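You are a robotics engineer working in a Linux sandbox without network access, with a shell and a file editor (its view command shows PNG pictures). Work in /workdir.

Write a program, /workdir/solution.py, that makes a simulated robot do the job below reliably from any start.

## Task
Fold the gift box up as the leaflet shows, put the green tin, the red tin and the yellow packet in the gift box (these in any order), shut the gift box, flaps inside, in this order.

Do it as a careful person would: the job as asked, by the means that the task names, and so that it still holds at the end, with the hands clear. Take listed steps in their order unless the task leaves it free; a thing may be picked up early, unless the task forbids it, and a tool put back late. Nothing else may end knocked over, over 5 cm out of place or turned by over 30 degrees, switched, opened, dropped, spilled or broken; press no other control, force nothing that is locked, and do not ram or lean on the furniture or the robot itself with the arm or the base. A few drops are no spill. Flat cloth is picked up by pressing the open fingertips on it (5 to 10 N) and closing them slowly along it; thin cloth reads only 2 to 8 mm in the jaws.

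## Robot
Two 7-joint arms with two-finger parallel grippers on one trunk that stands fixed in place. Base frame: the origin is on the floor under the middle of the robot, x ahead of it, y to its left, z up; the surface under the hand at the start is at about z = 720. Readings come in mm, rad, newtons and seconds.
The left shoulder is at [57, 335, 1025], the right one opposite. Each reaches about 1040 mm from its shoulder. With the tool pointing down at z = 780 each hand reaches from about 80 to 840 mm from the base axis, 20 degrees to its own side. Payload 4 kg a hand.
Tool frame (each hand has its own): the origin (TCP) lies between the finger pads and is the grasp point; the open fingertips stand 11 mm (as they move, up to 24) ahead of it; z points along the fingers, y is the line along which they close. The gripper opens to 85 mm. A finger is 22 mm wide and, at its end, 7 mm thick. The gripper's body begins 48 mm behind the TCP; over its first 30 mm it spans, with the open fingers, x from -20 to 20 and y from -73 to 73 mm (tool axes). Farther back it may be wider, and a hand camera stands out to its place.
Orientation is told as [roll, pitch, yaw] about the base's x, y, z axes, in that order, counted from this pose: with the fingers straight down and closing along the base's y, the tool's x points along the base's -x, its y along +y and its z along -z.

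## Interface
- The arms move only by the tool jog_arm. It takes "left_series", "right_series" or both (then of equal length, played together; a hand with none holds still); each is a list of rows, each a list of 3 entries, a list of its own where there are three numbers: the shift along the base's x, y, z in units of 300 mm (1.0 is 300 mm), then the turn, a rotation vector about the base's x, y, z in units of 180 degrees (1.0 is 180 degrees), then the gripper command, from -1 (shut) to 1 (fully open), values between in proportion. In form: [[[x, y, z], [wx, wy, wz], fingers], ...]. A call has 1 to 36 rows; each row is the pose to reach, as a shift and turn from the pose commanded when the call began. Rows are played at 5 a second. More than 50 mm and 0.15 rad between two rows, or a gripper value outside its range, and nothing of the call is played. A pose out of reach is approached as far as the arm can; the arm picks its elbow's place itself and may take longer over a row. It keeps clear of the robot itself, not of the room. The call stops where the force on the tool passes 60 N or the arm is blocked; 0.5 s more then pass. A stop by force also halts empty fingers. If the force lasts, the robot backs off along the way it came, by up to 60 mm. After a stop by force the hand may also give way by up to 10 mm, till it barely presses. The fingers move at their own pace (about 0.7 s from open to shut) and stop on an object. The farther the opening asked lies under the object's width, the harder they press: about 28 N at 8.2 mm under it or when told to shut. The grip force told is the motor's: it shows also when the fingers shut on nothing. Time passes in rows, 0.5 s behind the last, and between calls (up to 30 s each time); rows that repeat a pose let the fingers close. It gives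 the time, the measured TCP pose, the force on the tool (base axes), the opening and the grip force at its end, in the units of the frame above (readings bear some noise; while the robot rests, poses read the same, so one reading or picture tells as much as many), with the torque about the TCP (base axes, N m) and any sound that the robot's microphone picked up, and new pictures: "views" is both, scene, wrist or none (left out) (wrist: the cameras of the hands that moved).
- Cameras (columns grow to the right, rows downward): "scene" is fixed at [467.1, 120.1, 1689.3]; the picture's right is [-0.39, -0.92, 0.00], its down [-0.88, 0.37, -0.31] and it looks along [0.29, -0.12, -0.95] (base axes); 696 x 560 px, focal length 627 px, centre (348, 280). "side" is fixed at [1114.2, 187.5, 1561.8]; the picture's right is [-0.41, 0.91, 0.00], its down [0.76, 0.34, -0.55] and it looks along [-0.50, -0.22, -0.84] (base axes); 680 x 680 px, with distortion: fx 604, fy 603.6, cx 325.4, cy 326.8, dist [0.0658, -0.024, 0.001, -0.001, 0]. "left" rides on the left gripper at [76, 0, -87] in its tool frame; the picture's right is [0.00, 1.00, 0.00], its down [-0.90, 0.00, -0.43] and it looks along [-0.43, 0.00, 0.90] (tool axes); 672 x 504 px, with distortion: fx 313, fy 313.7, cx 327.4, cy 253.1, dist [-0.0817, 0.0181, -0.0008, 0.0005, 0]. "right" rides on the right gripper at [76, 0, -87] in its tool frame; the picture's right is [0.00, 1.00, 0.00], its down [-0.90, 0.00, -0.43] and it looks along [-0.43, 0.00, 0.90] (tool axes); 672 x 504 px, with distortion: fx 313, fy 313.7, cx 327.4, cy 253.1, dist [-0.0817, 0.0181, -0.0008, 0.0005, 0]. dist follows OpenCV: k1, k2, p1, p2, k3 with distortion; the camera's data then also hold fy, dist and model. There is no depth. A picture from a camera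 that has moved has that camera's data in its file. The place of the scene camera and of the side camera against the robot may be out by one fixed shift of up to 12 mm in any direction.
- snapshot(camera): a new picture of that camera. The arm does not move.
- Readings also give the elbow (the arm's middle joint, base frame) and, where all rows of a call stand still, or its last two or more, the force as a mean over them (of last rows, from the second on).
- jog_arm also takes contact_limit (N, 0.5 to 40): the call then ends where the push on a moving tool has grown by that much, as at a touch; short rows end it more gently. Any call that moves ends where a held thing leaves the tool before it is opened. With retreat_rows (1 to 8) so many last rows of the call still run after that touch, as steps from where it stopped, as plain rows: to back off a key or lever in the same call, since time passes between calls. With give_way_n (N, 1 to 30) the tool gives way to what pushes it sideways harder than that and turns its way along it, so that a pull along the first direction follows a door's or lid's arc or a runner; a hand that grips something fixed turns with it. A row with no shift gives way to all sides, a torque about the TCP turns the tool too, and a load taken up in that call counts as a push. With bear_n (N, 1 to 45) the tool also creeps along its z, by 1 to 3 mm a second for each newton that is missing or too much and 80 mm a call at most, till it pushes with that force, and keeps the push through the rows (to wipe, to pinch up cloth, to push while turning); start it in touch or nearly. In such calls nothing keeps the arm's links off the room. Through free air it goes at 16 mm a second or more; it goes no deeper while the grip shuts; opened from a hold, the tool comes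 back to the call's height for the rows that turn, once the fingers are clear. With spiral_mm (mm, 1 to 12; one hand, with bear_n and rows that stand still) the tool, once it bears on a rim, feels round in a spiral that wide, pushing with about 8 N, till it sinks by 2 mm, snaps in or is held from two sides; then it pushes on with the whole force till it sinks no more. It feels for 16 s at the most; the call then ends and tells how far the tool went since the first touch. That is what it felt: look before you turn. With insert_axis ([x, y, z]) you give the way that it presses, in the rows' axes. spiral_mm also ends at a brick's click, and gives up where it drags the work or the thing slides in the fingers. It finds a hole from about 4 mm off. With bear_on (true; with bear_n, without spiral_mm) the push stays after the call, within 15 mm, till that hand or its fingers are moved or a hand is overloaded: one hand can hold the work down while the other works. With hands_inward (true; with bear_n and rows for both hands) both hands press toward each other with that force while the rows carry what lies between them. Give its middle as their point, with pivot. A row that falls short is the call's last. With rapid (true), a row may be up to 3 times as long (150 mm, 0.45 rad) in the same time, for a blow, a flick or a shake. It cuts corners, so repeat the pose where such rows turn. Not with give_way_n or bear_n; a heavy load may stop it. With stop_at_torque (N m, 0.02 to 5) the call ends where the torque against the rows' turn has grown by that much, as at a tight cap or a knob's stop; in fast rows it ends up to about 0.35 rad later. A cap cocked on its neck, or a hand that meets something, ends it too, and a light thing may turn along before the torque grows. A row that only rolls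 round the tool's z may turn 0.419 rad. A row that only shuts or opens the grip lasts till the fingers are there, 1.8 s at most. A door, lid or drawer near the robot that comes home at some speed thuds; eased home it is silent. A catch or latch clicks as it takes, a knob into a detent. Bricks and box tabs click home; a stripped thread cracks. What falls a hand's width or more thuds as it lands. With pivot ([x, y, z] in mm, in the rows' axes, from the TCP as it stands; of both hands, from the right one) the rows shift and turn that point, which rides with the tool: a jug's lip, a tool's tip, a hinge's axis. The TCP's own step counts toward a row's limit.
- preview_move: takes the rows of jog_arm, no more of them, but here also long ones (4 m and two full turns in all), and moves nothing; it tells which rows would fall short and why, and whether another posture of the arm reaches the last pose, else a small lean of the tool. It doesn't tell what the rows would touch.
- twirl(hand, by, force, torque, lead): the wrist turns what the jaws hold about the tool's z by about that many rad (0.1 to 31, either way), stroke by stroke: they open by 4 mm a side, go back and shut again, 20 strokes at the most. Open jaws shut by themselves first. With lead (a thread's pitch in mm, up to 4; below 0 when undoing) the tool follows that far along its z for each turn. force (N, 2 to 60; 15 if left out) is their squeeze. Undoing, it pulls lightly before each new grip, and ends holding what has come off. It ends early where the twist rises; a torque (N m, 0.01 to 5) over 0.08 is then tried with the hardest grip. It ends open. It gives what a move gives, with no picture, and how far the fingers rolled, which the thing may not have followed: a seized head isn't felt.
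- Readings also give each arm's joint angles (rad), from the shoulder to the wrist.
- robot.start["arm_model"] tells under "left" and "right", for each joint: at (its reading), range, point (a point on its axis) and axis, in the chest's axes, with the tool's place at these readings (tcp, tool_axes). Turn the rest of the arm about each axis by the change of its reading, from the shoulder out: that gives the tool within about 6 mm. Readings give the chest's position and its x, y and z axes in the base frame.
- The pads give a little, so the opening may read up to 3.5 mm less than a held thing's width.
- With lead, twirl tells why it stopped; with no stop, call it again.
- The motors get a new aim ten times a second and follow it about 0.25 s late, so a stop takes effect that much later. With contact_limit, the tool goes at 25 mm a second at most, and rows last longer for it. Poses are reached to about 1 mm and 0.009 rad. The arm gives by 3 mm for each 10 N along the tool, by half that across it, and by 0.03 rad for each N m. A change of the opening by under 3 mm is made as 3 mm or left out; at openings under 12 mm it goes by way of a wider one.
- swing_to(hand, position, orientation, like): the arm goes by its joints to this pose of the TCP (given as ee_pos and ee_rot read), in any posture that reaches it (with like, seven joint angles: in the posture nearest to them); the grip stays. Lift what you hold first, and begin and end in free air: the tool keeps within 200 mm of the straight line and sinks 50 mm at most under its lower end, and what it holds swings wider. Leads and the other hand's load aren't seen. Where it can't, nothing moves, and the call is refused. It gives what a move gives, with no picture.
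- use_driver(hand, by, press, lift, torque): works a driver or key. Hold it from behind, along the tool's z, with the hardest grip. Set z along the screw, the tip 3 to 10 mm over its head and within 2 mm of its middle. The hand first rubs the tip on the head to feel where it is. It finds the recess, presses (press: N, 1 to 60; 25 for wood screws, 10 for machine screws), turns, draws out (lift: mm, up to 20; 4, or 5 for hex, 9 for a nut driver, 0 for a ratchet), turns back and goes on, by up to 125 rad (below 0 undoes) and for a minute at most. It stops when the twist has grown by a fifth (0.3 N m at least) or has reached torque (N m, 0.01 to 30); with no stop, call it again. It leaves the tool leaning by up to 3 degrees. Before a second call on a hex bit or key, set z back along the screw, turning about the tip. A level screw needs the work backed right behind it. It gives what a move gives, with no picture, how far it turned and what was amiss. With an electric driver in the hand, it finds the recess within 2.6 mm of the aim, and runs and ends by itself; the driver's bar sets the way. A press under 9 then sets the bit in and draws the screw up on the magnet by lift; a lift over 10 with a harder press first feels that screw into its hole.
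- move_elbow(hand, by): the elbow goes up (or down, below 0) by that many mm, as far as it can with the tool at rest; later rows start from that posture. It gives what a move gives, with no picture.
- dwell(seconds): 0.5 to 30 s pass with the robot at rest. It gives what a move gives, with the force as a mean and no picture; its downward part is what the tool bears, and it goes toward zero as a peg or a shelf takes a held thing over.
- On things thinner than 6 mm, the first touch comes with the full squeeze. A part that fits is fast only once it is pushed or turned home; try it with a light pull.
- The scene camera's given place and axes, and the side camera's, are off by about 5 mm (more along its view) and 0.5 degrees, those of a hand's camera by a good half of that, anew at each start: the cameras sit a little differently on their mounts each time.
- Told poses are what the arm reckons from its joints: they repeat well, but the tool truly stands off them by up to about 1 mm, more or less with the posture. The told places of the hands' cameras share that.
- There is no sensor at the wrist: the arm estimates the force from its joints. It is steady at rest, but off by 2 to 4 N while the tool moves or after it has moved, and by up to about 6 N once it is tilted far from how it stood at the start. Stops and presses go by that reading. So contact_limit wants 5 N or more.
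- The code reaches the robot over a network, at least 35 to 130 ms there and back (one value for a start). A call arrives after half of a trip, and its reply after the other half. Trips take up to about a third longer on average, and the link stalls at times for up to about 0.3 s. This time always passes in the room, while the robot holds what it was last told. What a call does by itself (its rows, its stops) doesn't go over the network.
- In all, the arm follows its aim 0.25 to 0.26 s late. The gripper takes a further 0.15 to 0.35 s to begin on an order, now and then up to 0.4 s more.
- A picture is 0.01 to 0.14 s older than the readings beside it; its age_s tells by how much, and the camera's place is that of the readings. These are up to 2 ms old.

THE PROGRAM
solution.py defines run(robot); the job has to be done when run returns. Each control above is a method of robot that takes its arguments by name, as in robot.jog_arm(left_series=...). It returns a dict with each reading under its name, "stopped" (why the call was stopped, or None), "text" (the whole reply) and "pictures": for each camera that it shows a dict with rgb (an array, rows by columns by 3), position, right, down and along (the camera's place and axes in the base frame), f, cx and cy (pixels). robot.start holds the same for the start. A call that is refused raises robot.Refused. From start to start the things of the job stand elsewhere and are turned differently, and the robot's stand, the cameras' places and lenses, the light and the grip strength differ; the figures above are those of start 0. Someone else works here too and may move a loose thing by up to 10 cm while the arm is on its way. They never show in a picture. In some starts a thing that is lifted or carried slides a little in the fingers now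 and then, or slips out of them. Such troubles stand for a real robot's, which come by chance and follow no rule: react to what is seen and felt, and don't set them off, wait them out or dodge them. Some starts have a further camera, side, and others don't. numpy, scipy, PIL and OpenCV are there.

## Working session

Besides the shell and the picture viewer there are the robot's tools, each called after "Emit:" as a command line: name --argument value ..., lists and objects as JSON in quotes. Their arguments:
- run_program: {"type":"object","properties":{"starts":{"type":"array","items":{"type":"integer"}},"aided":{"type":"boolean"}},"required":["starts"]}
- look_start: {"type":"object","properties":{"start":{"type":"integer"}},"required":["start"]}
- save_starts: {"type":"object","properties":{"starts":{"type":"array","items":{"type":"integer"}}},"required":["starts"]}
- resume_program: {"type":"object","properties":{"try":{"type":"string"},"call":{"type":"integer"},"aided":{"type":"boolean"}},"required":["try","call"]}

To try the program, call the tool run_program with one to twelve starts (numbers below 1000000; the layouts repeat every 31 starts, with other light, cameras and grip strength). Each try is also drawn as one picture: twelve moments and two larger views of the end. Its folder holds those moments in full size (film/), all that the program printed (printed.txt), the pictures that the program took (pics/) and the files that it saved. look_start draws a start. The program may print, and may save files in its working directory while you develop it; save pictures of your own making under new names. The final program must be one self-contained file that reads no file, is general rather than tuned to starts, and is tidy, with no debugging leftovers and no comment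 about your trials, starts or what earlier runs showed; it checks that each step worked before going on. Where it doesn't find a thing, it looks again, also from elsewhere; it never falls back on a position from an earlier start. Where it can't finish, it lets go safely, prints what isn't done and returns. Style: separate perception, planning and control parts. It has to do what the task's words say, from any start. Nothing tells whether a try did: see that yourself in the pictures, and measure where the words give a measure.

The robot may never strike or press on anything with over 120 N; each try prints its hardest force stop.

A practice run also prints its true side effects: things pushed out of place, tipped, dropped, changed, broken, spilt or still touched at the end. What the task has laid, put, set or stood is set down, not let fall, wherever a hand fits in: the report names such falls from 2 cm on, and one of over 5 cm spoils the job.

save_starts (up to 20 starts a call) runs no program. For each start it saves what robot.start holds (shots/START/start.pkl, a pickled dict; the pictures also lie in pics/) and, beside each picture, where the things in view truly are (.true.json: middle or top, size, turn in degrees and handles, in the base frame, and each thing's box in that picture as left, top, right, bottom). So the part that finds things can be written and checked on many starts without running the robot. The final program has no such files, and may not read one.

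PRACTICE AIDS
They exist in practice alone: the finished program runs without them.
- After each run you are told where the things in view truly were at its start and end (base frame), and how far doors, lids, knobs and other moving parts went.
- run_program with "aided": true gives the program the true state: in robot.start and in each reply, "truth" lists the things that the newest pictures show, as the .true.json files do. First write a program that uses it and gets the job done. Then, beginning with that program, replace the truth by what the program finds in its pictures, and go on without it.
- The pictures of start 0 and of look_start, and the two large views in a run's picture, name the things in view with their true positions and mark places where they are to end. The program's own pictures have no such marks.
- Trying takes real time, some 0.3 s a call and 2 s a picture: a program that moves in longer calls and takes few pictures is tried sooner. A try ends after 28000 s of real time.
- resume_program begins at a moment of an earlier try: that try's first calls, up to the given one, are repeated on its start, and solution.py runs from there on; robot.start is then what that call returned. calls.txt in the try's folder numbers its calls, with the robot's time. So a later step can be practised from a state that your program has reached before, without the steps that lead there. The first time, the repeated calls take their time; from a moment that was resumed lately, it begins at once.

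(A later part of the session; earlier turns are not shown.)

View /workdir/dev/a.png

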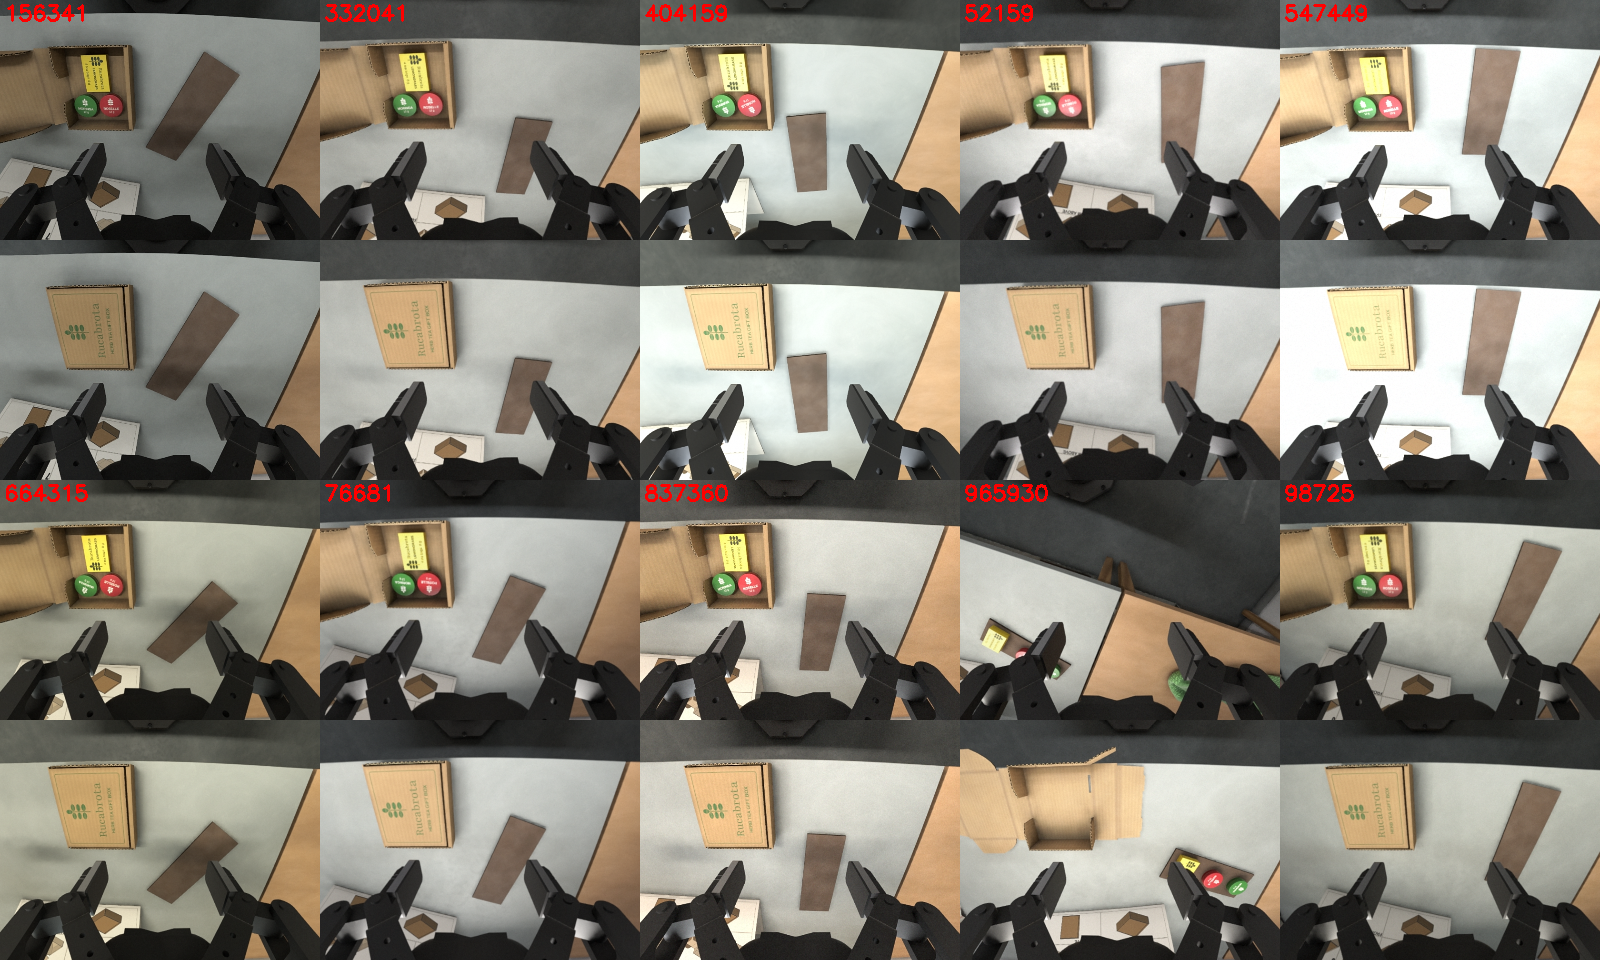

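Emit:
run_program --starts '[374564,595099,62024,927204,518563,221212,41196,90425,443609,310001,713005,186013]'

```text
start 374564: the program ran to its end; ended at 1477 s after 674 calls; force stops 0; side effects: none; picture: runs/062_start374564/film.png
truly, at the start (base frame, mm): gift box middle [664.0, -268.0, 721.0], turned 163.0 degrees; green tin middle [795.0, 42.0, 735.0], turned -88.0 degrees; gift box inside top [664.0, -270.0, 723.0], turned 163.0 degrees; red tin middle [700.0, 38.0, 735.0], turned -88.0 degrees; yellow packet middle [600.0, 35.0, 735.0], turned -88.0 degrees; gift box right back ear middle [526.0, -333.0, 721.0], turned to 0.0 degrees (shut 90.0, open 0.0); gift box right side middle [556.0, -235.0, 721.0], turned to -0.0 degrees (shut 90.0, open 0.0); gift box back wall middle [634.0, -367.0, 721.0], turned to -0.0 degrees (shut 90.0, open 0.0); gift box right lid wing middle [507.0, -434.0, 721.0], turned to 0.0 degrees (shut 90.0, open 0.0); narrow parts board middle [695.0, 38.0, 723.0], turned -88.0 degrees; gift box right front ear middle [586.0, -137.0, 721.0], turned to -0.0 degrees (shut 90.0, open 0.0); gift box lid middle [606.0, -461.0, 721.0], turned to 0.0 degrees (shut 90.0, open 0.0); gift box front wall middle [694.0, -169.0, 721.0], turned to -0.0 degrees (shut 90.0, open 0.0); gift box wall top middle [703.0, -141.0, 721.0], turned to -0.0 degrees (shut 90.0, open 0.0); gift box left back ear middle [743.0, -399.0, 721.0], turned to 0.0 degrees (shut 90.0, open 0.0); gift box left side middle [772.0, -301.0, 721.0], turned to -0.0 degrees (shut 90.0, open 0.0)
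truly, at the end (base frame, mm): gift box middle [585.0, -131.0, 721.0], turned -180.0 degrees; gift box right back ear middle [528.0, -205.0, 748.0], turned to 89.5 degrees (shut 90.0, open 0.0)
truly, parts that move: gift box right back ear turns from 90 (shut) to 0 (open) degrees: 0 at the start, -41.6 to 150.9 on the way, 89.5 at the end; gift box right side turns from 90 (shut) to 0 (open) degrees: -0 at the start, -0.1 to 150 on the way, 89.8 at the end; gift box back wall turns from 90 (shut) to 0 (open) degrees: -0 at the start, -0.9 to 90.5 on the way, 87.7 at the end; gift box right lid wing turns from 90 (shut) to 0 (open) degrees: 0 at the start, -0.2 to 158.4 on the way, 94.4 at the end; gift box right front ear turns from 90 (shut) to 0 (open) degrees: -0 at the start, -41.6 to 149.4 on the way, 89.6 at the end; gift box lid turns from 90 (shut) to 0 (open) degrees: 0 at the start, -0.4 to 93.9 on the way, 93.9 at the end; gift box front wall turns from 90 (shut) to 0 (open) degrees: -0 at the start, -0 to 90.5 on the way, 89.5 at the end; gift box wall top turns from 90 (shut) to 0 (open) degrees: -0 at the start, -0 to 109.8 on the way, 93 at the end

start 595099: the program ran to its end; ended at 1412 s after 651 calls; force stops 0; side effects: none; picture: runs/062_start595099/film.png
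truly, at the start (base frame, mm): gift box middle [624.0, -63.0, 721.0], turned -165.0 degrees; green tin middle [777.0, 235.0, 735.0], turned -96.0 degrees; gift box inside top [624.0, -65.0, 723.0], turned -165.0 degrees; red tin middle [683.0, 245.0, 735.0], turned -96.0 degrees; yellow packet middle [584.0, 257.0, 735.0], turned -96.0 degrees; gift box right side middle [515.0, -93.0, 721.0], turned to -0.0 degrees (shut 90.0, open 0.0); gift box right back ear middle [542.0, -192.0, 721.0], turned to 0.0 degrees (shut 90.0, open 0.0); gift box right front ear middle [488.0, 6.0, 721.0], turned to -0.0 degrees (shut 90.0, open 0.0); gift box back wall middle [651.0, -163.0, 721.0], turned to -0.0 degrees (shut 90.0, open 0.0); gift box front wall middle [597.0, 36.0, 721.0], turned to -0.0 degrees (shut 90.0, open 0.0); gift box wall top middle [589.0, 65.0, 721.0], turned to -0.0 degrees (shut 90.0, open 0.0); gift box inner wall middle [582.0, 94.0, 721.0], turned to -0.0 degrees (shut 90.0, open 0.0); gift box right lid wing middle [579.0, -287.0, 721.0], turned to 0.0 degrees (shut 90.0, open 0.0); gift box left side middle [733.0, -34.0, 721.0], turned to -0.0 degrees (shut 90.0, open 0.0); gift box lid middle [677.0, -258.0, 721.0], turned to 0.0 degrees (shut 90.0, open 0.0); gift box left back ear middle [760.0, -133.0, 721.0], turned to 0.0 degrees (shut 90.0, open 0.0)
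truly, at the end (base frame, mm): gift box middle [532.0, -67.0, 721.0], turned -179.0 degrees; narrow parts board middle [678.0, 246.0, 723.0], turned -96.0 degrees; gift box wall top middle [531.0, 6.0, 774.0], turned to 93.9 degrees (shut 90.0, open 0.0); gift box front wall middle [531.0, 10.0, 748.0], turned to 89.5 degrees (shut 90.0, open 0.0)
truly, parts that move: gift box right side turns from 90 (shut) to 0 (open) degrees: -0 at the start, -0 to 150.2 on the way, 89.8 at the end; gift box right back ear turns from 90 (shut) to 0 (open) degrees: 0 at the start, -42.3 to 151.2 on the way, 89.5 at the end; gift box right front ear turns from 90 (shut) to 0 (open) degrees: -0 at the start, -42.4 to 149.7 on the way, 89.6 at the end; gift box back wall turns from 90 (shut) to 0 (open) degrees: -0 at the start, -1.5 to 90.5 on the way, 87.7 at the end; gift box front wall turns from 90 (shut) to 0 (open) degrees: -0 at the start, -0 to 90.5 on the way, 89.5 at the end; gift box wall top turns from 90 (shut) to 0 (open) degrees: -0 at the start, -0 to 113.1 on the way, 93.9 at the end; gift box inner wall turns from 90 (shut) to 0 (open) degrees: -0 at the start, -0.1 to 108.4 on the way, 85.3 at the end; gift box right lid wing turns from 90 (shut) to 0 (open) degrees: 0 at the start, -0.2 to 163.8 on the way, 97.6 at the end

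start 62024: the program ran to its end; ended at 1481 s after 650 calls; force stops 0; side effects: none; picture: runs/062_start62024/film.png
truly, at the start (base frame, mm): gift box middle [555.0, -236.0, 721.0], turned 152.0 degrees; green tin middle [538.0, 61.0, 735.0], turned 96.0 degrees; gift box inside top [554.0, -237.0, 723.0], turned 152.0 degrees; red tin middle [633.0, 71.0, 735.0], turned 96.0 degrees; yellow packet middle [732.0, 82.0, 735.0], turned 96.0 degrees; narrow parts board middle [638.0, 72.0, 723.0], turned 96.0 degrees; gift box right side middle [455.0, -182.0, 721.0], turned to -0.0 degrees (shut 90.0, open 0.0); gift box right back ear middle [406.0, -272.0, 721.0], turned to 0.0 degrees (shut 90.0, open 0.0); gift box back wall middle [505.0, -326.0, 721.0], turned to -0.0 degrees (shut 90.0, open 0.0); gift box right front ear middle [504.0, -92.0, 721.0], turned to -0.0 degrees (shut 90.0, open 0.0); gift box front wall middle [604.0, -145.0, 721.0], turned to -0.0 degrees (shut 90.0, open 0.0); gift box right lid wing middle [367.0, -367.0, 721.0], turned to 0.0 degrees (shut 90.0, open 0.0); gift box lid middle [459.0, -413.0, 721.0], turned to -0.0 degrees (shut 90.0, open 0.0); gift box left side middle [654.0, -290.0, 721.0], turned to -0.0 degrees (shut 90.0, open 0.0); gift box inner wall middle [632.0, -93.0, 721.0], turned to -0.0 degrees (shut 90.0, open 0.0); gift box left back ear middle [605.0, -380.0, 721.0], turned to 0.0 degrees (shut 90.0, open 0.0)
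truly, at the end (base frame, mm): gift box middle [486.0, -102.0, 721.0], turned -179.0 degrees
truly, parts that move: gift box right side turns from 90 (shut) to 0 (open) degrees: -0 at the start, -0 to 147 on the way, 89.7 at the end; gift box right back ear turns from 90 (shut) to 0 (open) degrees: 0 at the start, -28.7 to 150.7 on the way, 89.5 at the end; gift box back wall turns from 90 (shut) to 0 (open) degrees: -0 at the start, -1.3 to 90.5 on the way, 87.7 at the end; gift box right front ear turns from 90 (shut) to 0 (open) degrees: -0 at the start, -28.7 to 148.4 on the way, 89.6 at the end; gift box front wall turns from 90 (shut) to 0 (open) degrees: -0 at the start, -0 to 90.5 on the way, 89.5 at the end; gift box right lid wing turns from 90 (shut) to 0 (open) degrees: 0 at the start, -0.2 to 165.6 on the way, 98.5 at the end; gift box lid turns from 90 (shut) to 0 (open) degrees: -0 at the start, -0.4 to 93.4 on the way, 93.4 at the end; gift box left side turns from 90 (shut) to 0 (open) degrees: -0 at the start, -0 to 149.3 on the way, 89.7 at the end

start 927204: the program ran to its end; ended at 1469 s after 650 calls; force stops 0; side effects: none; picture: runs/062_start927204/film.png
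truly, at the start (base frame, mm): gift box middle [652.0, -148.0, 721.0], turned 156.0 degrees; green tin middle [602.0, 118.0, 735.0], turned 170.0 degrees; gift box inside top [652.0, -150.0, 723.0], turned 156.0 degrees; red tin middle [619.0, 212.0, 735.0], turned 170.0 degrees; yellow packet middle [637.0, 310.0, 735.0], turned 170.0 degrees; gift box right back ear middle [508.0, -197.0, 721.0], turned to 0.0 degrees (shut 90.0, open 0.0); gift box right side middle [548.0, -103.0, 721.0], turned to -0.0 degrees (shut 90.0, open 0.0); gift box right lid wing middle [477.0, -295.0, 721.0], turned to 0.0 degrees (shut 90.0, open 0.0); gift box back wall middle [611.0, -243.0, 721.0], turned to -0.0 degrees (shut 90.0, open 0.0); gift box lid middle [572.0, -333.0, 721.0], turned to 0.0 degrees (shut 90.0, open 0.0); gift box right front ear middle [590.0, -9.0, 721.0], turned to -0.0 degrees (shut 90.0, open 0.0); gift box left back ear middle [715.0, -287.0, 721.0], turned to 0.0 degrees (shut 90.0, open 0.0); gift box front wall middle [693.0, -53.0, 721.0], turned to -0.0 degrees (shut 90.0, open 0.0); gift box lid flap middle [535.0, -418.0, 721.0], turned to 0.0 degrees (shut 90.0, open 0.0); gift box left lid wing middle [664.0, -376.0, 721.0], turned to 0.0 degrees (shut 90.0, open 0.0); narrow parts board middle [620.0, 217.0, 723.0], turned 170.0 degrees
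truly, at the end (base frame, mm): gift box middle [534.0, -71.0, 721.0], turned -179.0 degrees; narrow parts board middle [620.0, 217.0, 723.0], turned 170.0 degrees; gift box wall top middle [533.0, 3.0, 774.0], turned to 93.0 degrees (shut 90.0, open 0.0); gift box front wall middle [533.0, 6.0, 748.0], turned to 89.5 degrees (shut 90.0, open 0.0)
truly, parts that move: gift box right back ear turns from 90 (shut) to 0 (open) degrees: 0 at the start, -39.4 to 150.8 on the way, 89.5 at the end; gift box right side turns from 90 (shut) to 0 (open) degrees: -0 at the start, -0 to 149.5 on the way, 89.6 at the end; gift box right lid wing turns from 90 (shut) to 0 (open) degrees: 0 at the start, -0.9 to 165.9 on the way, 98.6 at the end; gift box back wall turns from 90 (shut) to 0 (open) degrees: -0 at the start, -0.7 to 90.5 on the way, 87.7 at the end; gift box lid turns from 90 (shut) to 0 (open) degrees: 0 at the start, -0.4 to 93.5 on the way, 93.5 at the end; gift box right front ear turns from 90 (shut) to 0 (open) degrees: -0 at the start, -39.5 to 150 on the way, 89.6 at the end; gift box left back ear turns from 90 (shut) to 0 (open) degrees: 0 at the start, -27.9 to 149.6 on the way, 89.5 at the end; gift box front wall turns from 90 (shut) to 0 (open) degrees: -0 at the start, -0 to 90.5 on the way, 89.5 at the end

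start 518563: the program ran to its end; ended at 1398 s after 648 calls; force stops 0; side effects: none; picture: runs/062_start518563/film.png
truly, at the start (base frame, mm): gift box middle [486.0, -70.0, 721.0], turned 175.0 degrees; green tin middle [678.0, 298.0, 735.0], turned -55.0 degrees; gift box inside top [486.0, -72.0, 723.0], turned 175.0 degrees; red tin middle [600.0, 244.0, 735.0], turned -55.0 degrees; yellow packet middle [518.0, 187.0, 735.0], turned -55.0 degrees; gift box back wall middle [477.0, -173.0, 721.0], turned to -0.0 degrees (shut 90.0, open 0.0); gift box left back ear middle [590.0, -183.0, 721.0], turned to 0.0 degrees (shut 90.0, open 0.0); gift box left side middle [599.0, -81.0, 721.0], turned to -0.0 degrees (shut 90.0, open 0.0); narrow parts board middle [596.0, 241.0, 723.0], turned -55.0 degrees; gift box lid middle [468.0, -271.0, 721.0], turned to 0.0 degrees (shut 90.0, open 0.0); gift box left lid wing middle [570.0, -283.0, 721.0], turned to 0.0 degrees (shut 90.0, open 0.0); gift box right back ear middle [365.0, -162.0, 721.0], turned to 0.0 degrees (shut 90.0, open 0.0); gift box right side middle [374.0, -60.0, 721.0], turned to -0.0 degrees (shut 90.0, open 0.0); gift box front wall middle [496.0, 32.0, 721.0], turned to -0.0 degrees (shut 90.0, open 0.0); gift box left front ear middle [608.0, 21.0, 721.0], turned to -0.0 degrees (shut 90.0, open 0.0); gift box wall top middle [499.0, 62.0, 721.0], turned to -0.0 degrees (shut 90.0, open 0.0)
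truly, at the end (base frame, mm): gift box middle [488.0, -65.0, 721.0], turned -179.0 degrees; narrow parts board middle [596.0, 241.0, 723.0], turned -55.0 degrees; gift box wall top middle [487.0, 8.0, 774.0], turned to 94.0 degrees (shut 90.0, open 0.0); gift box front wall middle [487.0, 12.0, 748.0], turned to 89.5 degrees (shut 90.0, open 0.0); gift box inner wall middle [487.0, 5.0, 748.0], turned to 85.2 degrees (shut 90.0, open 0.0); gift box lid flap middle [487.0, 0.0, 750.0], turned to 86.4 degrees (shut 90.0, open 0.0)
truly, parts that move: gift box back wall turns from 90 (shut) to 0 (open) degrees: -0 at the start, -0.7 to 90.5 on the way, 87.7 at the end; gift box left back ear turns from 90 (shut) to 0 (open) degrees: 0 at the start, -36.4 to 149.6 on the way, 89.5 at the end; gift box left side turns from 90 (shut) to 0 (open) degrees: -0 at the start, -0 to 148.8 on the way, 89.8 at the end; gift box lid turns from 90 (shut) to 0 (open) degrees: 0 at the start, -0.3 to 93.3 on the way, 93.3 at the end; gift box left lid wing turns from 90 (shut) to 0 (open) degrees: 0 at the start, 0 to 160 on the way, 95.2 at the end; gift box right back ear turns from 90 (shut) to 0 (open) degrees: 0 at the start, -46.6 to 149.8 on the way, 89.5 at the end; gift box right side turns from 90 (shut) to 0 (open) degrees: -0 at the start, -0 to 151.3 on the way, 89.9 at the end; gift box front wall turns from 90 (shut) to 0 (open) degrees: -0 at the start, -0 to 90.5 on the way, 89.5 at the end

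start 221212: the program ran to its end; ended at 1423 s after 674 calls; force stops 0; side effects: none; picture: runs/062_start221212/film.png
truly, at the start (base frame, mm): gift box middle [545.0, -75.0, 721.0], turned 169.0 degrees; green tin middle [609.0, 233.0, 735.0], turned 68.0 degrees; gift box inside top [545.0, -76.0, 723.0], turned 169.0 degrees; red tin middle [697.0, 196.0, 735.0], turned 68.0 degrees; yellow packet middle [789.0, 159.0, 735.0], turned 68.0 degrees; gift box back wall middle [525.0, -176.0, 721.0], turned to -0.0 degrees (shut 90.0, open 0.0); gift box right back ear middle [414.0, -154.0, 721.0], turned to 0.0 degrees (shut 90.0, open 0.0); gift box lid middle [507.0, -272.0, 721.0], turned to -0.0 degrees (shut 90.0, open 0.0); gift box left back ear middle [636.0, -197.0, 721.0], turned to 0.0 degrees (shut 90.0, open 0.0); gift box right side middle [434.0, -53.0, 721.0], turned to -0.0 degrees (shut 90.0, open 0.0); gift box right lid wing middle [406.0, -256.0, 721.0], turned to 0.0 degrees (shut 90.0, open 0.0); narrow parts board middle [702.0, 195.0, 723.0], turned 68.0 degrees; gift box left lid wing middle [606.0, -295.0, 721.0], turned to 0.0 degrees (shut 90.0, open 0.0); gift box left side middle [656.0, -96.0, 721.0], turned to -0.0 degrees (shut 90.0, open 0.0); gift box inner wall middle [576.0, 85.0, 721.0], turned to -0.0 degrees (shut 90.0, open 0.0); gift box lid flap middle [489.0, -364.0, 721.0], turned to 0.0 degrees (shut 90.0, open 0.0)
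truly, at the end (base frame, mm): gift box middle [485.0, -66.0, 721.0], turned -180.0 degrees; gift box wall top middle [485.0, 7.0, 774.0], turned to 94.5 degrees (shut 90.0, open 0.0); gift box right front ear middle [428.0, 7.0, 748.0], turned to 89.6 degrees (shut 90.0, open 0.0); gift box front wall middle [485.0, 11.0, 748.0], turned to 89.5 degrees (shut 90.0, open 0.0); gift box inner wall middle [485.0, 3.0, 748.0], turned to 84.7 degrees (shut 90.0, open 0.0); gift box lid flap middle [485.0, -1.0, 751.0], turned to 86.7 degrees (shut 90.0, open 0.0); narrow parts board middle [702.0, 195.0, 723.0], turned 68.0 degrees
truly, parts that move: gift box back wall turns from 90 (shut) to 0 (open) degrees: -0 at the start, -1.5 to 90.5 on the way, 87.7 at the end; gift box right back ear turns from 90 (shut) to 0 (open) degrees: 0 at the start, -42.6 to 152.2 on the way, 89.5 at the end; gift box lid turns from 90 (shut) to 0 (open) degrees: -0 at the start, -0.5 to 93.1 on the way, 93.1 at the end; gift box left back ear turns from 90 (shut) to 0 (open) degrees: 0 at the start, -38.6 to 153.3 on the way, 89.5 at the end; gift box right side turns from 90 (shut) to 0 (open) degrees: -0 at the start, -0 to 150.3 on the way, 90.3 at the end; gift box right lid wing turns from 90 (shut) to 0 (open) degrees: 0 at the start, -0.2 to 164 on the way, 97.6 at the end; gift box left lid wing turns from 90 (shut) to 0 (open) degrees: 0 at the start, 0 to 160.3 on the way, 95.3 at the end; gift box left side turns from 90 (shut) to 0 (open) degrees: -0 at the start, -0 to 149.3 on the way, 89.9 at the end

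start 41196: the program ran to its end; ended at 1429 s after 667 calls; force stops 0; side effects: none; picture: runs/062_start41196/film.png
truly, at the start (base frame, mm): gift box middle [648.0, -274.0, 721.0], turned -178.0 degrees; green tin middle [549.0, 144.0, 735.0], turned 86.0 degrees; gift box inside top [648.0, -275.0, 723.0], turned -178.0 degrees; red tin middle [644.0, 137.0, 735.0], turned 86.0 degrees; yellow packet middle [744.0, 130.0, 735.0], turned 86.0 degrees; narrow parts board middle [649.0, 137.0, 723.0], turned 86.0 degrees; gift box right side middle [535.0, -278.0, 721.0], turned to -0.0 degrees (shut 90.0, open 0.0); gift box right front ear middle [531.0, -175.0, 721.0], turned to -0.0 degrees (shut 90.0, open 0.0); gift box right back ear middle [538.0, -380.0, 721.0], turned to 0.0 degrees (shut 90.0, open 0.0); gift box front wall middle [644.0, -170.0, 721.0], turned to -0.0 degrees (shut 90.0, open 0.0); gift box wall top middle [643.0, -141.0, 721.0], turned to -0.0 degrees (shut 90.0, open 0.0); gift box inner wall middle [642.0, -111.0, 721.0], turned to 0.0 degrees (shut 90.0, open 0.0); gift box back wall middle [651.0, -377.0, 721.0], turned to -0.0 degrees (shut 90.0, open 0.0); gift box right lid wing middle [553.0, -482.0, 721.0], turned to 0.0 degrees (shut 90.0, open 0.0); gift box left side middle [761.0, -270.0, 721.0], turned to -0.0 degrees (shut 90.0, open 0.0); gift box left front ear middle [757.0, -167.0, 721.0], turned to -0.0 degrees (shut 90.0, open 0.0)
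truly, at the end (base frame, mm): gift box middle [534.0, -66.0, 721.0], turned -179.0 degrees; narrow parts board middle [649.0, 137.0, 723.0], turned 86.0 degrees; gift box wall top middle [533.0, 8.0, 774.0], turned to 92.5 degrees (shut 90.0, open 0.0); gift box front wall middle [533.0, 11.0, 748.0], turned to 89.5 degrees (shut 90.0, open 0.0)
truly, parts that move: gift box right side turns from 90 (shut) to 0 (open) degrees: -0 at the start, -0.5 to 147.6 on the way, 89.5 at the end; gift box right front ear turns from 90 (shut) to 0 (open) degrees: -0 at the start, -31.2 to 149.6 on the way, 89.6 at the end; gift box right back ear turns from 90 (shut) to 0 (open) degrees: 0 at the start, -31.2 to 151 on the way, 89.5 at the end; gift box front wall turns from 90 (shut) to 0 (open) degrees: -0 at the start, -0 to 90.4 on the way, 89.5 at the end; gift box wall top turns from 90 (shut) to 0 (open) degrees: -0 at the start, -0 to 112 on the way, 92.5 at the end; gift box inner wall turns from 90 (shut) to 0 (open) degrees: 0 at the start, -0.1 to 108.9 on the way, 86.7 at the end; gift box back wall turns from 90 (shut) to 0 (open) degrees: -0 at the start, -0.8 to 90.5 on the way, 87.7 at the end; gift box right lid wing turns from 90 (shut) to 0 (open) degrees: 0 at the start, -0.6 to 164.1 on the way, 97.8 at the end

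start 90425: the program ran to its end; ended at 1634 s after 764 calls; force stops 0; side effects: none; picture: runs/062_start90425/film.png
truly, at the start (base frame, mm): gift box middle [653.0, -85.0, 721.0], turned 177.0 degrees; green tin middle [717.0, 206.0, 735.0], turned 81.0 degrees; gift box inside top [653.0, -87.0, 723.0], turned 177.0 degrees; red tin middle [811.0, 191.0, 735.0], turned 81.0 degrees; yellow packet middle [909.0, 175.0, 735.0], turned 81.0 degrees; gift box right side middle [540.0, -80.0, 721.0], turned to -0.0 degrees (shut 90.0, open 0.0); gift box right back ear middle [535.0, -183.0, 721.0], turned to 0.0 degrees (shut 90.0, open 0.0); gift box back wall middle [648.0, -189.0, 721.0], turned to -0.0 degrees (shut 90.0, open 0.0); gift box right front ear middle [545.0, 22.0, 721.0], turned to -0.0 degrees (shut 90.0, open 0.0); gift box right lid wing middle [541.0, -285.0, 721.0], turned to 0.0 degrees (shut 90.0, open 0.0); gift box front wall middle [658.0, 18.0, 721.0], turned to -0.0 degrees (shut 90.0, open 0.0); gift box lid middle [643.0, -287.0, 721.0], turned to 0.0 degrees (shut 90.0, open 0.0); gift box wall top middle [659.0, 48.0, 721.0], turned to -0.0 degrees (shut 90.0, open 0.0); gift box left side middle [766.0, -91.0, 721.0], turned to -0.0 degrees (shut 90.0, open 0.0); gift box inner wall middle [660.0, 77.0, 721.0], turned to -0.0 degrees (shut 90.0, open 0.0); gift box left back ear middle [761.0, -193.0, 721.0], turned to 0.0 degrees (shut 90.0, open 0.0)
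truly, at the end (base frame, mm): gift box middle [587.0, -70.0, 721.0], turned -180.0 degrees; green tin middle [743.0, 185.0, 735.0], turned 83.0 degrees; gift box inside top [587.0, -71.0, 723.0], turned -180.0 degrees; red tin middle [811.0, 191.0, 735.0], turned 81.0 degrees; yellow packet middle [909.0, 175.0, 735.0], turned 81.0 degrees; gift box lid flap middle [588.0, -297.0, 865.0], turned to 58.0 degrees (shut 90.0, open 0.0); gift box right lid wing middle [507.0, -234.0, 817.0], turned to 94.2 degrees (shut 90.0, open 0.0); gift box lid middle [587.0, -244.0, 799.0], turned to 0.1 degrees (shut 90.0, open 0.0)
truly, parts that move: gift box right side turns from 90 (shut) to 0 (open) degrees: -0 at the start, -0 to 149.1 on the way, 89.2 at the end; gift box right back ear turns from 90 (shut) to 0 (open) degrees: 0 at the start, -37.8 to 150.2 on the way, 89.3 at the end; gift box back wall turns from 90 (shut) to 0 (open) degrees: -0 at the start, -2 to 85.5 on the way, 38.4 at the end; gift box right front ear turns from 90 (shut) to 0 (open) degrees: -0 at the start, -37.9 to 150.5 on the way, 89.6 at the end; gift box right lid wing turns from 90 (shut) to 0 (open) degrees: 0 at the start, -0.1 to 157.6 on the way, 94.2 at the end; gift box front wall turns from 90 (shut) to 0 (open) degrees: -0 at the start, -0 to 90.6 on the way, 89.6 at the end; gift box lid turns from 90 (shut) to 0 (open) degrees: 0 at the start, -0.8 to 12.7 on the way, 0.1 at the end; gift box wall top turns from 90 (shut) to 0 (open) degrees: -0 at the start, -0 to 82.2 on the way, 76.4 at the end
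While trying to put the green tin in: the green tin is not where it was
While trying to put the green tin in: the box has been moved
While trying to put the green tin in: the box has been moved
While trying to put the green tin in: the box has been moved
While trying to put the green tin in: the box has been moved
While trying to put the green tin in: the box has been moved
While trying to put the green tin in: the box has been moved
While trying to put the green tin in: the box has been moved
While trying to put the green tin in: the box has been moved
Stopped: could not put the green tin in. Not done: put the items in, shut the box.

start 443609: the program ran to its end; ended at 1383 s after 650 calls; force stops 0; side effects: none; picture: runs/062_start443609/film.png
truly, at the start (base frame, mm): gift box middle [586.0, -175.0, 721.0], turned -177.0 degrees; green tin middle [708.0, 129.0, 735.0], turned -101.0 degrees; gift box inside top [586.0, -177.0, 723.0], turned -177.0 degrees; red tin middle [615.0, 148.0, 735.0], turned -101.0 degrees; yellow packet middle [517.0, 167.0, 735.0], turned -101.0 degrees; gift box right side middle [473.0, -182.0, 721.0], turned to -0.0 degrees (shut 90.0, open 0.0); gift box right back ear middle [479.0, -284.0, 721.0], turned to 0.0 degrees (shut 90.0, open 0.0); narrow parts board middle [610.0, 149.0, 723.0], turned -101.0 degrees; gift box back wall middle [592.0, -279.0, 721.0], turned to -0.0 degrees (shut 90.0, open 0.0); gift box right front ear middle [468.0, -79.0, 721.0], turned to -0.0 degrees (shut 90.0, open 0.0); gift box front wall middle [581.0, -72.0, 721.0], turned to -0.0 degrees (shut 90.0, open 0.0); gift box right lid wing middle [495.0, -385.0, 721.0], turned to 0.0 degrees (shut 90.0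, open 0.0); gift box wall top middle [579.0, -43.0, 721.0], turned to -0.0 degrees (shut 90.0, open 0.0); gift box lid middle [597.0, -376.0, 721.0], turned to 0.0 degrees (shut 90.0, open 0.0); gift box left side middle [699.0, -169.0, 721.0], turned to -0.0 degrees (shut 90.0, open 0.0); gift box left back ear middle [705.0, -272.0, 721.0], turned to 0.0 degrees (shut 90.0, open 0.0)
truly, at the end (base frame, mm): gift box middle [533.0, -67.0, 721.0], turned -179.0 degrees; narrow parts board middle [610.0, 149.0, 723.0], turned -101.0 degrees; gift box wall top middle [532.0, 7.0, 774.0], turned to 91.4 degrees (shut 90.0, open 0.0); gift box front wall middle [532.0, 10.0, 748.0], turned to 89.5 degrees (shut 90.0, open 0.0)
truly, parts that move: gift box right side turns from 90 (shut) to 0 (open) degrees: -0 at the start, -0 to 149.2 on the way, 89.4 at the end; gift box right back ear turns from 90 (shut) to 0 (open) degrees: 0 at the start, -38.2 to 151.1 on the way, 89.5 at the end; gift box back wall turns from 90 (shut) to 0 (open) degrees: -0 at the start, -1.3 to 90.5 on the way, 87.7 at the end; gift box right front ear turns from 90 (shut) to 0 (open) degrees: -0 at the start, -38.2 to 149.8 on the way, 89.6 at the end; gift box front wall turns from 90 (shut) to 0 (open) degrees: -0 at the start, -0 to 90.5 on the way, 89.5 at the end; gift box right lid wing turns from 90 (shut) to 0 (open) degrees: 0 at the start, -0.2 to 165 on the way, 98.2 at the end; gift box wall top turns from 90 (shut) to 0 (open) degrees: -0 at the start, -0 to 116.8 on the way, 91.4 at the end; gift box lid turns from 90 (shut) to 0 (open) degrees: 0 at the start, -0.3 to 93.3 on the way, 93.3 at the end

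start 310001: the program ran to its end; ended at 1437 s after 653 calls; force stops 0; side effects: none; picture: runs/062_start310001/film.png
truly, at the start (base frame, mm): gift box middle [611.0, -227.0, 721.0], turned -167.0 degrees; green tin middle [767.0, 274.0, 735.0], turned -20.0 degrees; gift box inside top [612.0, -229.0, 723.0], turned -167.0 degrees; red tin middle [735.0, 185.0, 735.0], turned -20.0 degrees; yellow packet middle [702.0, 91.0, 735.0], turned -20.0 degrees; gift box right side middle [501.0, -253.0, 721.0], turned to -0.0 degrees (shut 90.0, open 0.0); gift box back wall middle [635.0, -328.0, 721.0], turned to -0.0 degrees (shut 90.0, open 0.0); gift box right back ear middle [524.0, -353.0, 721.0], turned to 0.0 degrees (shut 90.0, open 0.0); gift box front wall middle [588.0, -127.0, 721.0], turned to -0.0 degrees (shut 90.0, open 0.0); gift box right front ear middle [478.0, -153.0, 721.0], turned to -0.0 degrees (shut 90.0, open 0.0); gift box left side middle [721.0, -202.0, 721.0], turned to -0.0 degrees (shut 90.0, open 0.0); gift box wall top middle [581.0, -98.0, 721.0], turned to -0.0 degrees (shut 90.0, open 0.0); gift box left back ear middle [745.0, -302.0, 721.0], turned to 0.0 degrees (shut 90.0, open 0.0); gift box lid middle [657.0, -423.0, 721.0], turned to 0.0 degrees (shut 90.0, open 0.0); gift box inner wall middle [574.0, -69.0, 721.0], turned to -0.0 degrees (shut 90.0, open 0.0); gift box right lid wing middle [558.0, -450.0, 721.0], turned to 0.0 degrees (shut 90.0, open 0.0)
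truly, at the end (base frame, mm): gift box middle [533.0, -70.0, 721.0], turned -180.0 degrees; gift box wall top middle [532.0, 4.0, 774.0], turned to 94.5 degrees (shut 90.0, open 0.0); gift box front wall middle [532.0, 7.0, 748.0], turned to 89.5 degrees (shut 90.0, open 0.0)
truly, parts that move: gift box right side turns from 90 (shut) to 0 (open) degrees: -0 at the start, -0 to 151.4 on the way, 89.9 at the end; gift box back wall turns from 90 (shut) to 0 (open) degrees: -0 at the start, -0.8 to 90.5 on the way, 87.7 at the end; gift box right back ear turns from 90 (shut) to 0 (open) degrees: 0 at the start, -47 to 149.9 on the way, 89.5 at the end; gift box front wall turns from 90 (shut) to 0 (open) degrees: -0 at the start, -0 to 90.5 on the way, 89.5 at the end; gift box right front ear turns from 90 (shut) to 0 (open) degrees: -0 at the start, -47.1 to 149.9 on the way, 89.6 at the end; gift box left side turns from 90 (shut) to 0 (open) degrees: -0 at the start, -0 to 146.7 on the way, 89.8 at the end; gift box wall top turns from 90 (shut) to 0 (open) degrees: -0 at the start, -0 to 114.6 on the way, 94.5 at the end; gift box left back ear turns from 90 (shut) to 0 (open) degrees: 0 at the start, -27.9 to 154.2 on the way, 89.5 at the end

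start 713005: the program ran to its end; ended at 1426 s after 657 calls; force stops 0; side effects: none; picture: runs/062_start713005/film.png
truly, at the start (base frame, mm): gift box middle [664.0, -76.0, 721.0], turned 144.0 degrees; green tin middle [773.0, 209.0, 735.0], turned -84.0 degrees; gift box inside top [663.0, -78.0, 723.0], turned 144.0 degrees; red tin middle [679.0, 200.0, 735.0], turned -84.0 degrees; yellow packet middle [580.0, 189.0, 735.0], turned -84.0 degrees; narrow parts board middle [674.0, 199.0, 723.0], turned -84.0 degrees; gift box right lid wing middle [461.0, -182.0, 721.0], turned to 0.0 degrees (shut 90.0, open 0.0); gift box right back ear middle [513.0, -93.0, 721.0], turned to 0.0 degrees (shut 90.0, open 0.0); gift box right front ear middle [633.0, 73.0, 721.0], turned to -0.0 degrees (shut 90.0, open 0.0); gift box lid middle [546.0, -239.0, 721.0], turned to -0.0 degrees (shut 90.0, open 0.0); gift box back wall middle [604.0, -160.0, 721.0], turned to -0.0 degrees (shut 90.0, open 0.0); gift box lid flap middle [491.0, -315.0, 721.0], turned to 0.0 degrees (shut 90.0, open 0.0); gift box right side middle [573.0, -10.0, 721.0], turned to 0.0 degrees (shut 90.0, open 0.0); gift box left lid wing middle [627.0, -302.0, 721.0], turned to 0.0 degrees (shut 90.0, open 0.0); gift box inner wall middle [760.0, 55.0, 721.0], turned to -0.0 degrees (shut 90.0, open 0.0); gift box wall top middle [743.0, 31.0, 721.0], turned to -0.0 degrees (shut 90.0, open 0.0)
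truly, at the end (base frame, mm): gift box middle [583.0, -67.0, 721.0], turned -179.0 degrees; narrow parts board middle [674.0, 199.0, 723.0], turned -84.0 degrees
truly, parts that move: gift box right lid wing turns from 90 (shut) to 0 (open) degrees: 0 at the start, -0.8 to 158.8 on the way, 94.6 at the end; gift box right back ear turns from 90 (shut) to 0 (open) degrees: 0 at the start, -44 to 151.2 on the way, 89.5 at the end; gift box right front ear turns from 90 (shut) to 0 (open) degrees: -0 at the start, -44 to 150.4 on the way, 89.6 at the end; gift box lid turns from 90 (shut) to 0 (open) degrees: -0 at the start, -0.4 to 93.2 on the way, 93.2 at the end; gift box back wall turns from 90 (shut) to 0 (open) degrees: -0 at the start, -0.6 to 90.5 on the way, 87.7 at the end; gift box lid flap turns from 90 (shut) to 0 (open) degrees: 0 at the start, 0 to 112.5 on the way, 86.6 at the end; gift box right side turns from 90 (shut) to 0 (open) degrees: 0 at the start, 0 to 150.6 on the way, 90.2 at the end; gift box left lid wing turns from 90 (shut) to 0 (open) degrees: 0 at the start, 0 to 165.9 on the way, 98.8 at the end

start 186013: the program ran to its end; ended at 1381 s after 652 calls; force stops 0; side effects: none; picture: runs/062_start186013/film.png
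truly, at the start (base frame, mm): gift box middle [626.0, -162.0, 721.0], turned 179.0 degrees; green tin middle [716.0, 78.0, 735.0], turned -97.0 degrees; gift box inside top [626.0, -163.0, 723.0], turned 179.0 degrees; red tin middle [622.0, 89.0, 735.0], turned -97.0 degrees; yellow packet middle [522.0, 101.0, 735.0], turned -97.0 degrees; narrow parts board middle [617.0, 90.0, 723.0], turned -97.0 degrees; gift box right back ear middle [511.0, -262.0, 721.0], turned to 0.0 degrees (shut 90.0, open 0.0); gift box right lid wing middle [521.0, -364.0, 721.0], turned to 0.0 degrees (shut 90.0, open 0.0); gift box right side middle [513.0, -160.0, 721.0], turned to -0.0 degrees (shut 90.0, open 0.0); gift box back wall middle [624.0, -265.0, 721.0], turned to -0.0 degrees (shut 90.0, open 0.0); gift box lid middle [623.0, -363.0, 721.0], turned to 0.0 degrees (shut 90.0, open 0.0); gift box inner wall middle [629.0, 1.0, 721.0], turned to -0.0 degrees (shut 90.0, open 0.0); gift box right front ear middle [515.0, -57.0, 721.0], turned to -0.0 degrees (shut 90.0, open 0.0); gift box wall top middle [628.0, -29.0, 721.0], turned to -0.0 degrees (shut 90.0, open 0.0); gift box lid flap middle [621.0, -456.0, 721.0], turned to 0.0 degrees (shut 90.0, open 0.0); gift box front wall middle [628.0, -58.0, 721.0], turned to -0.0 degrees (shut 90.0, open 0.0)
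truly, at the end (base frame, mm): gift box middle [535.0, -84.0, 721.0], turned -180.0 degrees; narrow parts board middle [617.0, 90.0, 723.0], turned -97.0 degrees
truly, parts that move: gift box right back ear turns from 90 (shut) to 0 (open) degrees: 0 at the start, -36.1 to 150.9 on the way, 89.5 at the end; gift box right lid wing turns from 90 (shut) to 0 (open) degrees: 0 at the start, -0.5 to 163.7 on the way, 97.4 at the end; gift box right side turns from 90 (shut) to 0 (open) degrees: -0 at the start, -0 to 148.7 on the way, 89.7 at the end; gift box back wall turns from 90 (shut) to 0 (open) degrees: -0 at the start, -1.5 to 90.5 on the way, 87.7 at the end; gift box lid turns from 90 (shut) to 0 (open) degrees: 0 at the start, -0.5 to 93.2 on the way, 93.2 at the end; gift box inner wall turns from 90 (shut) to 0 (open) degrees: -0 at the start, -0.1 to 108.3 on the way, 84.9 at the end; gift box right front ear turns from 90 (shut) to 0 (open) degrees: -0 at the start, -36.1 to 150.6 on the way, 89.6 at the end; gift box wall top turns from 90 (shut) to 0 (open) degrees: -0 at the start, -0 to 112.5 on the way, 94.3 at the end
```

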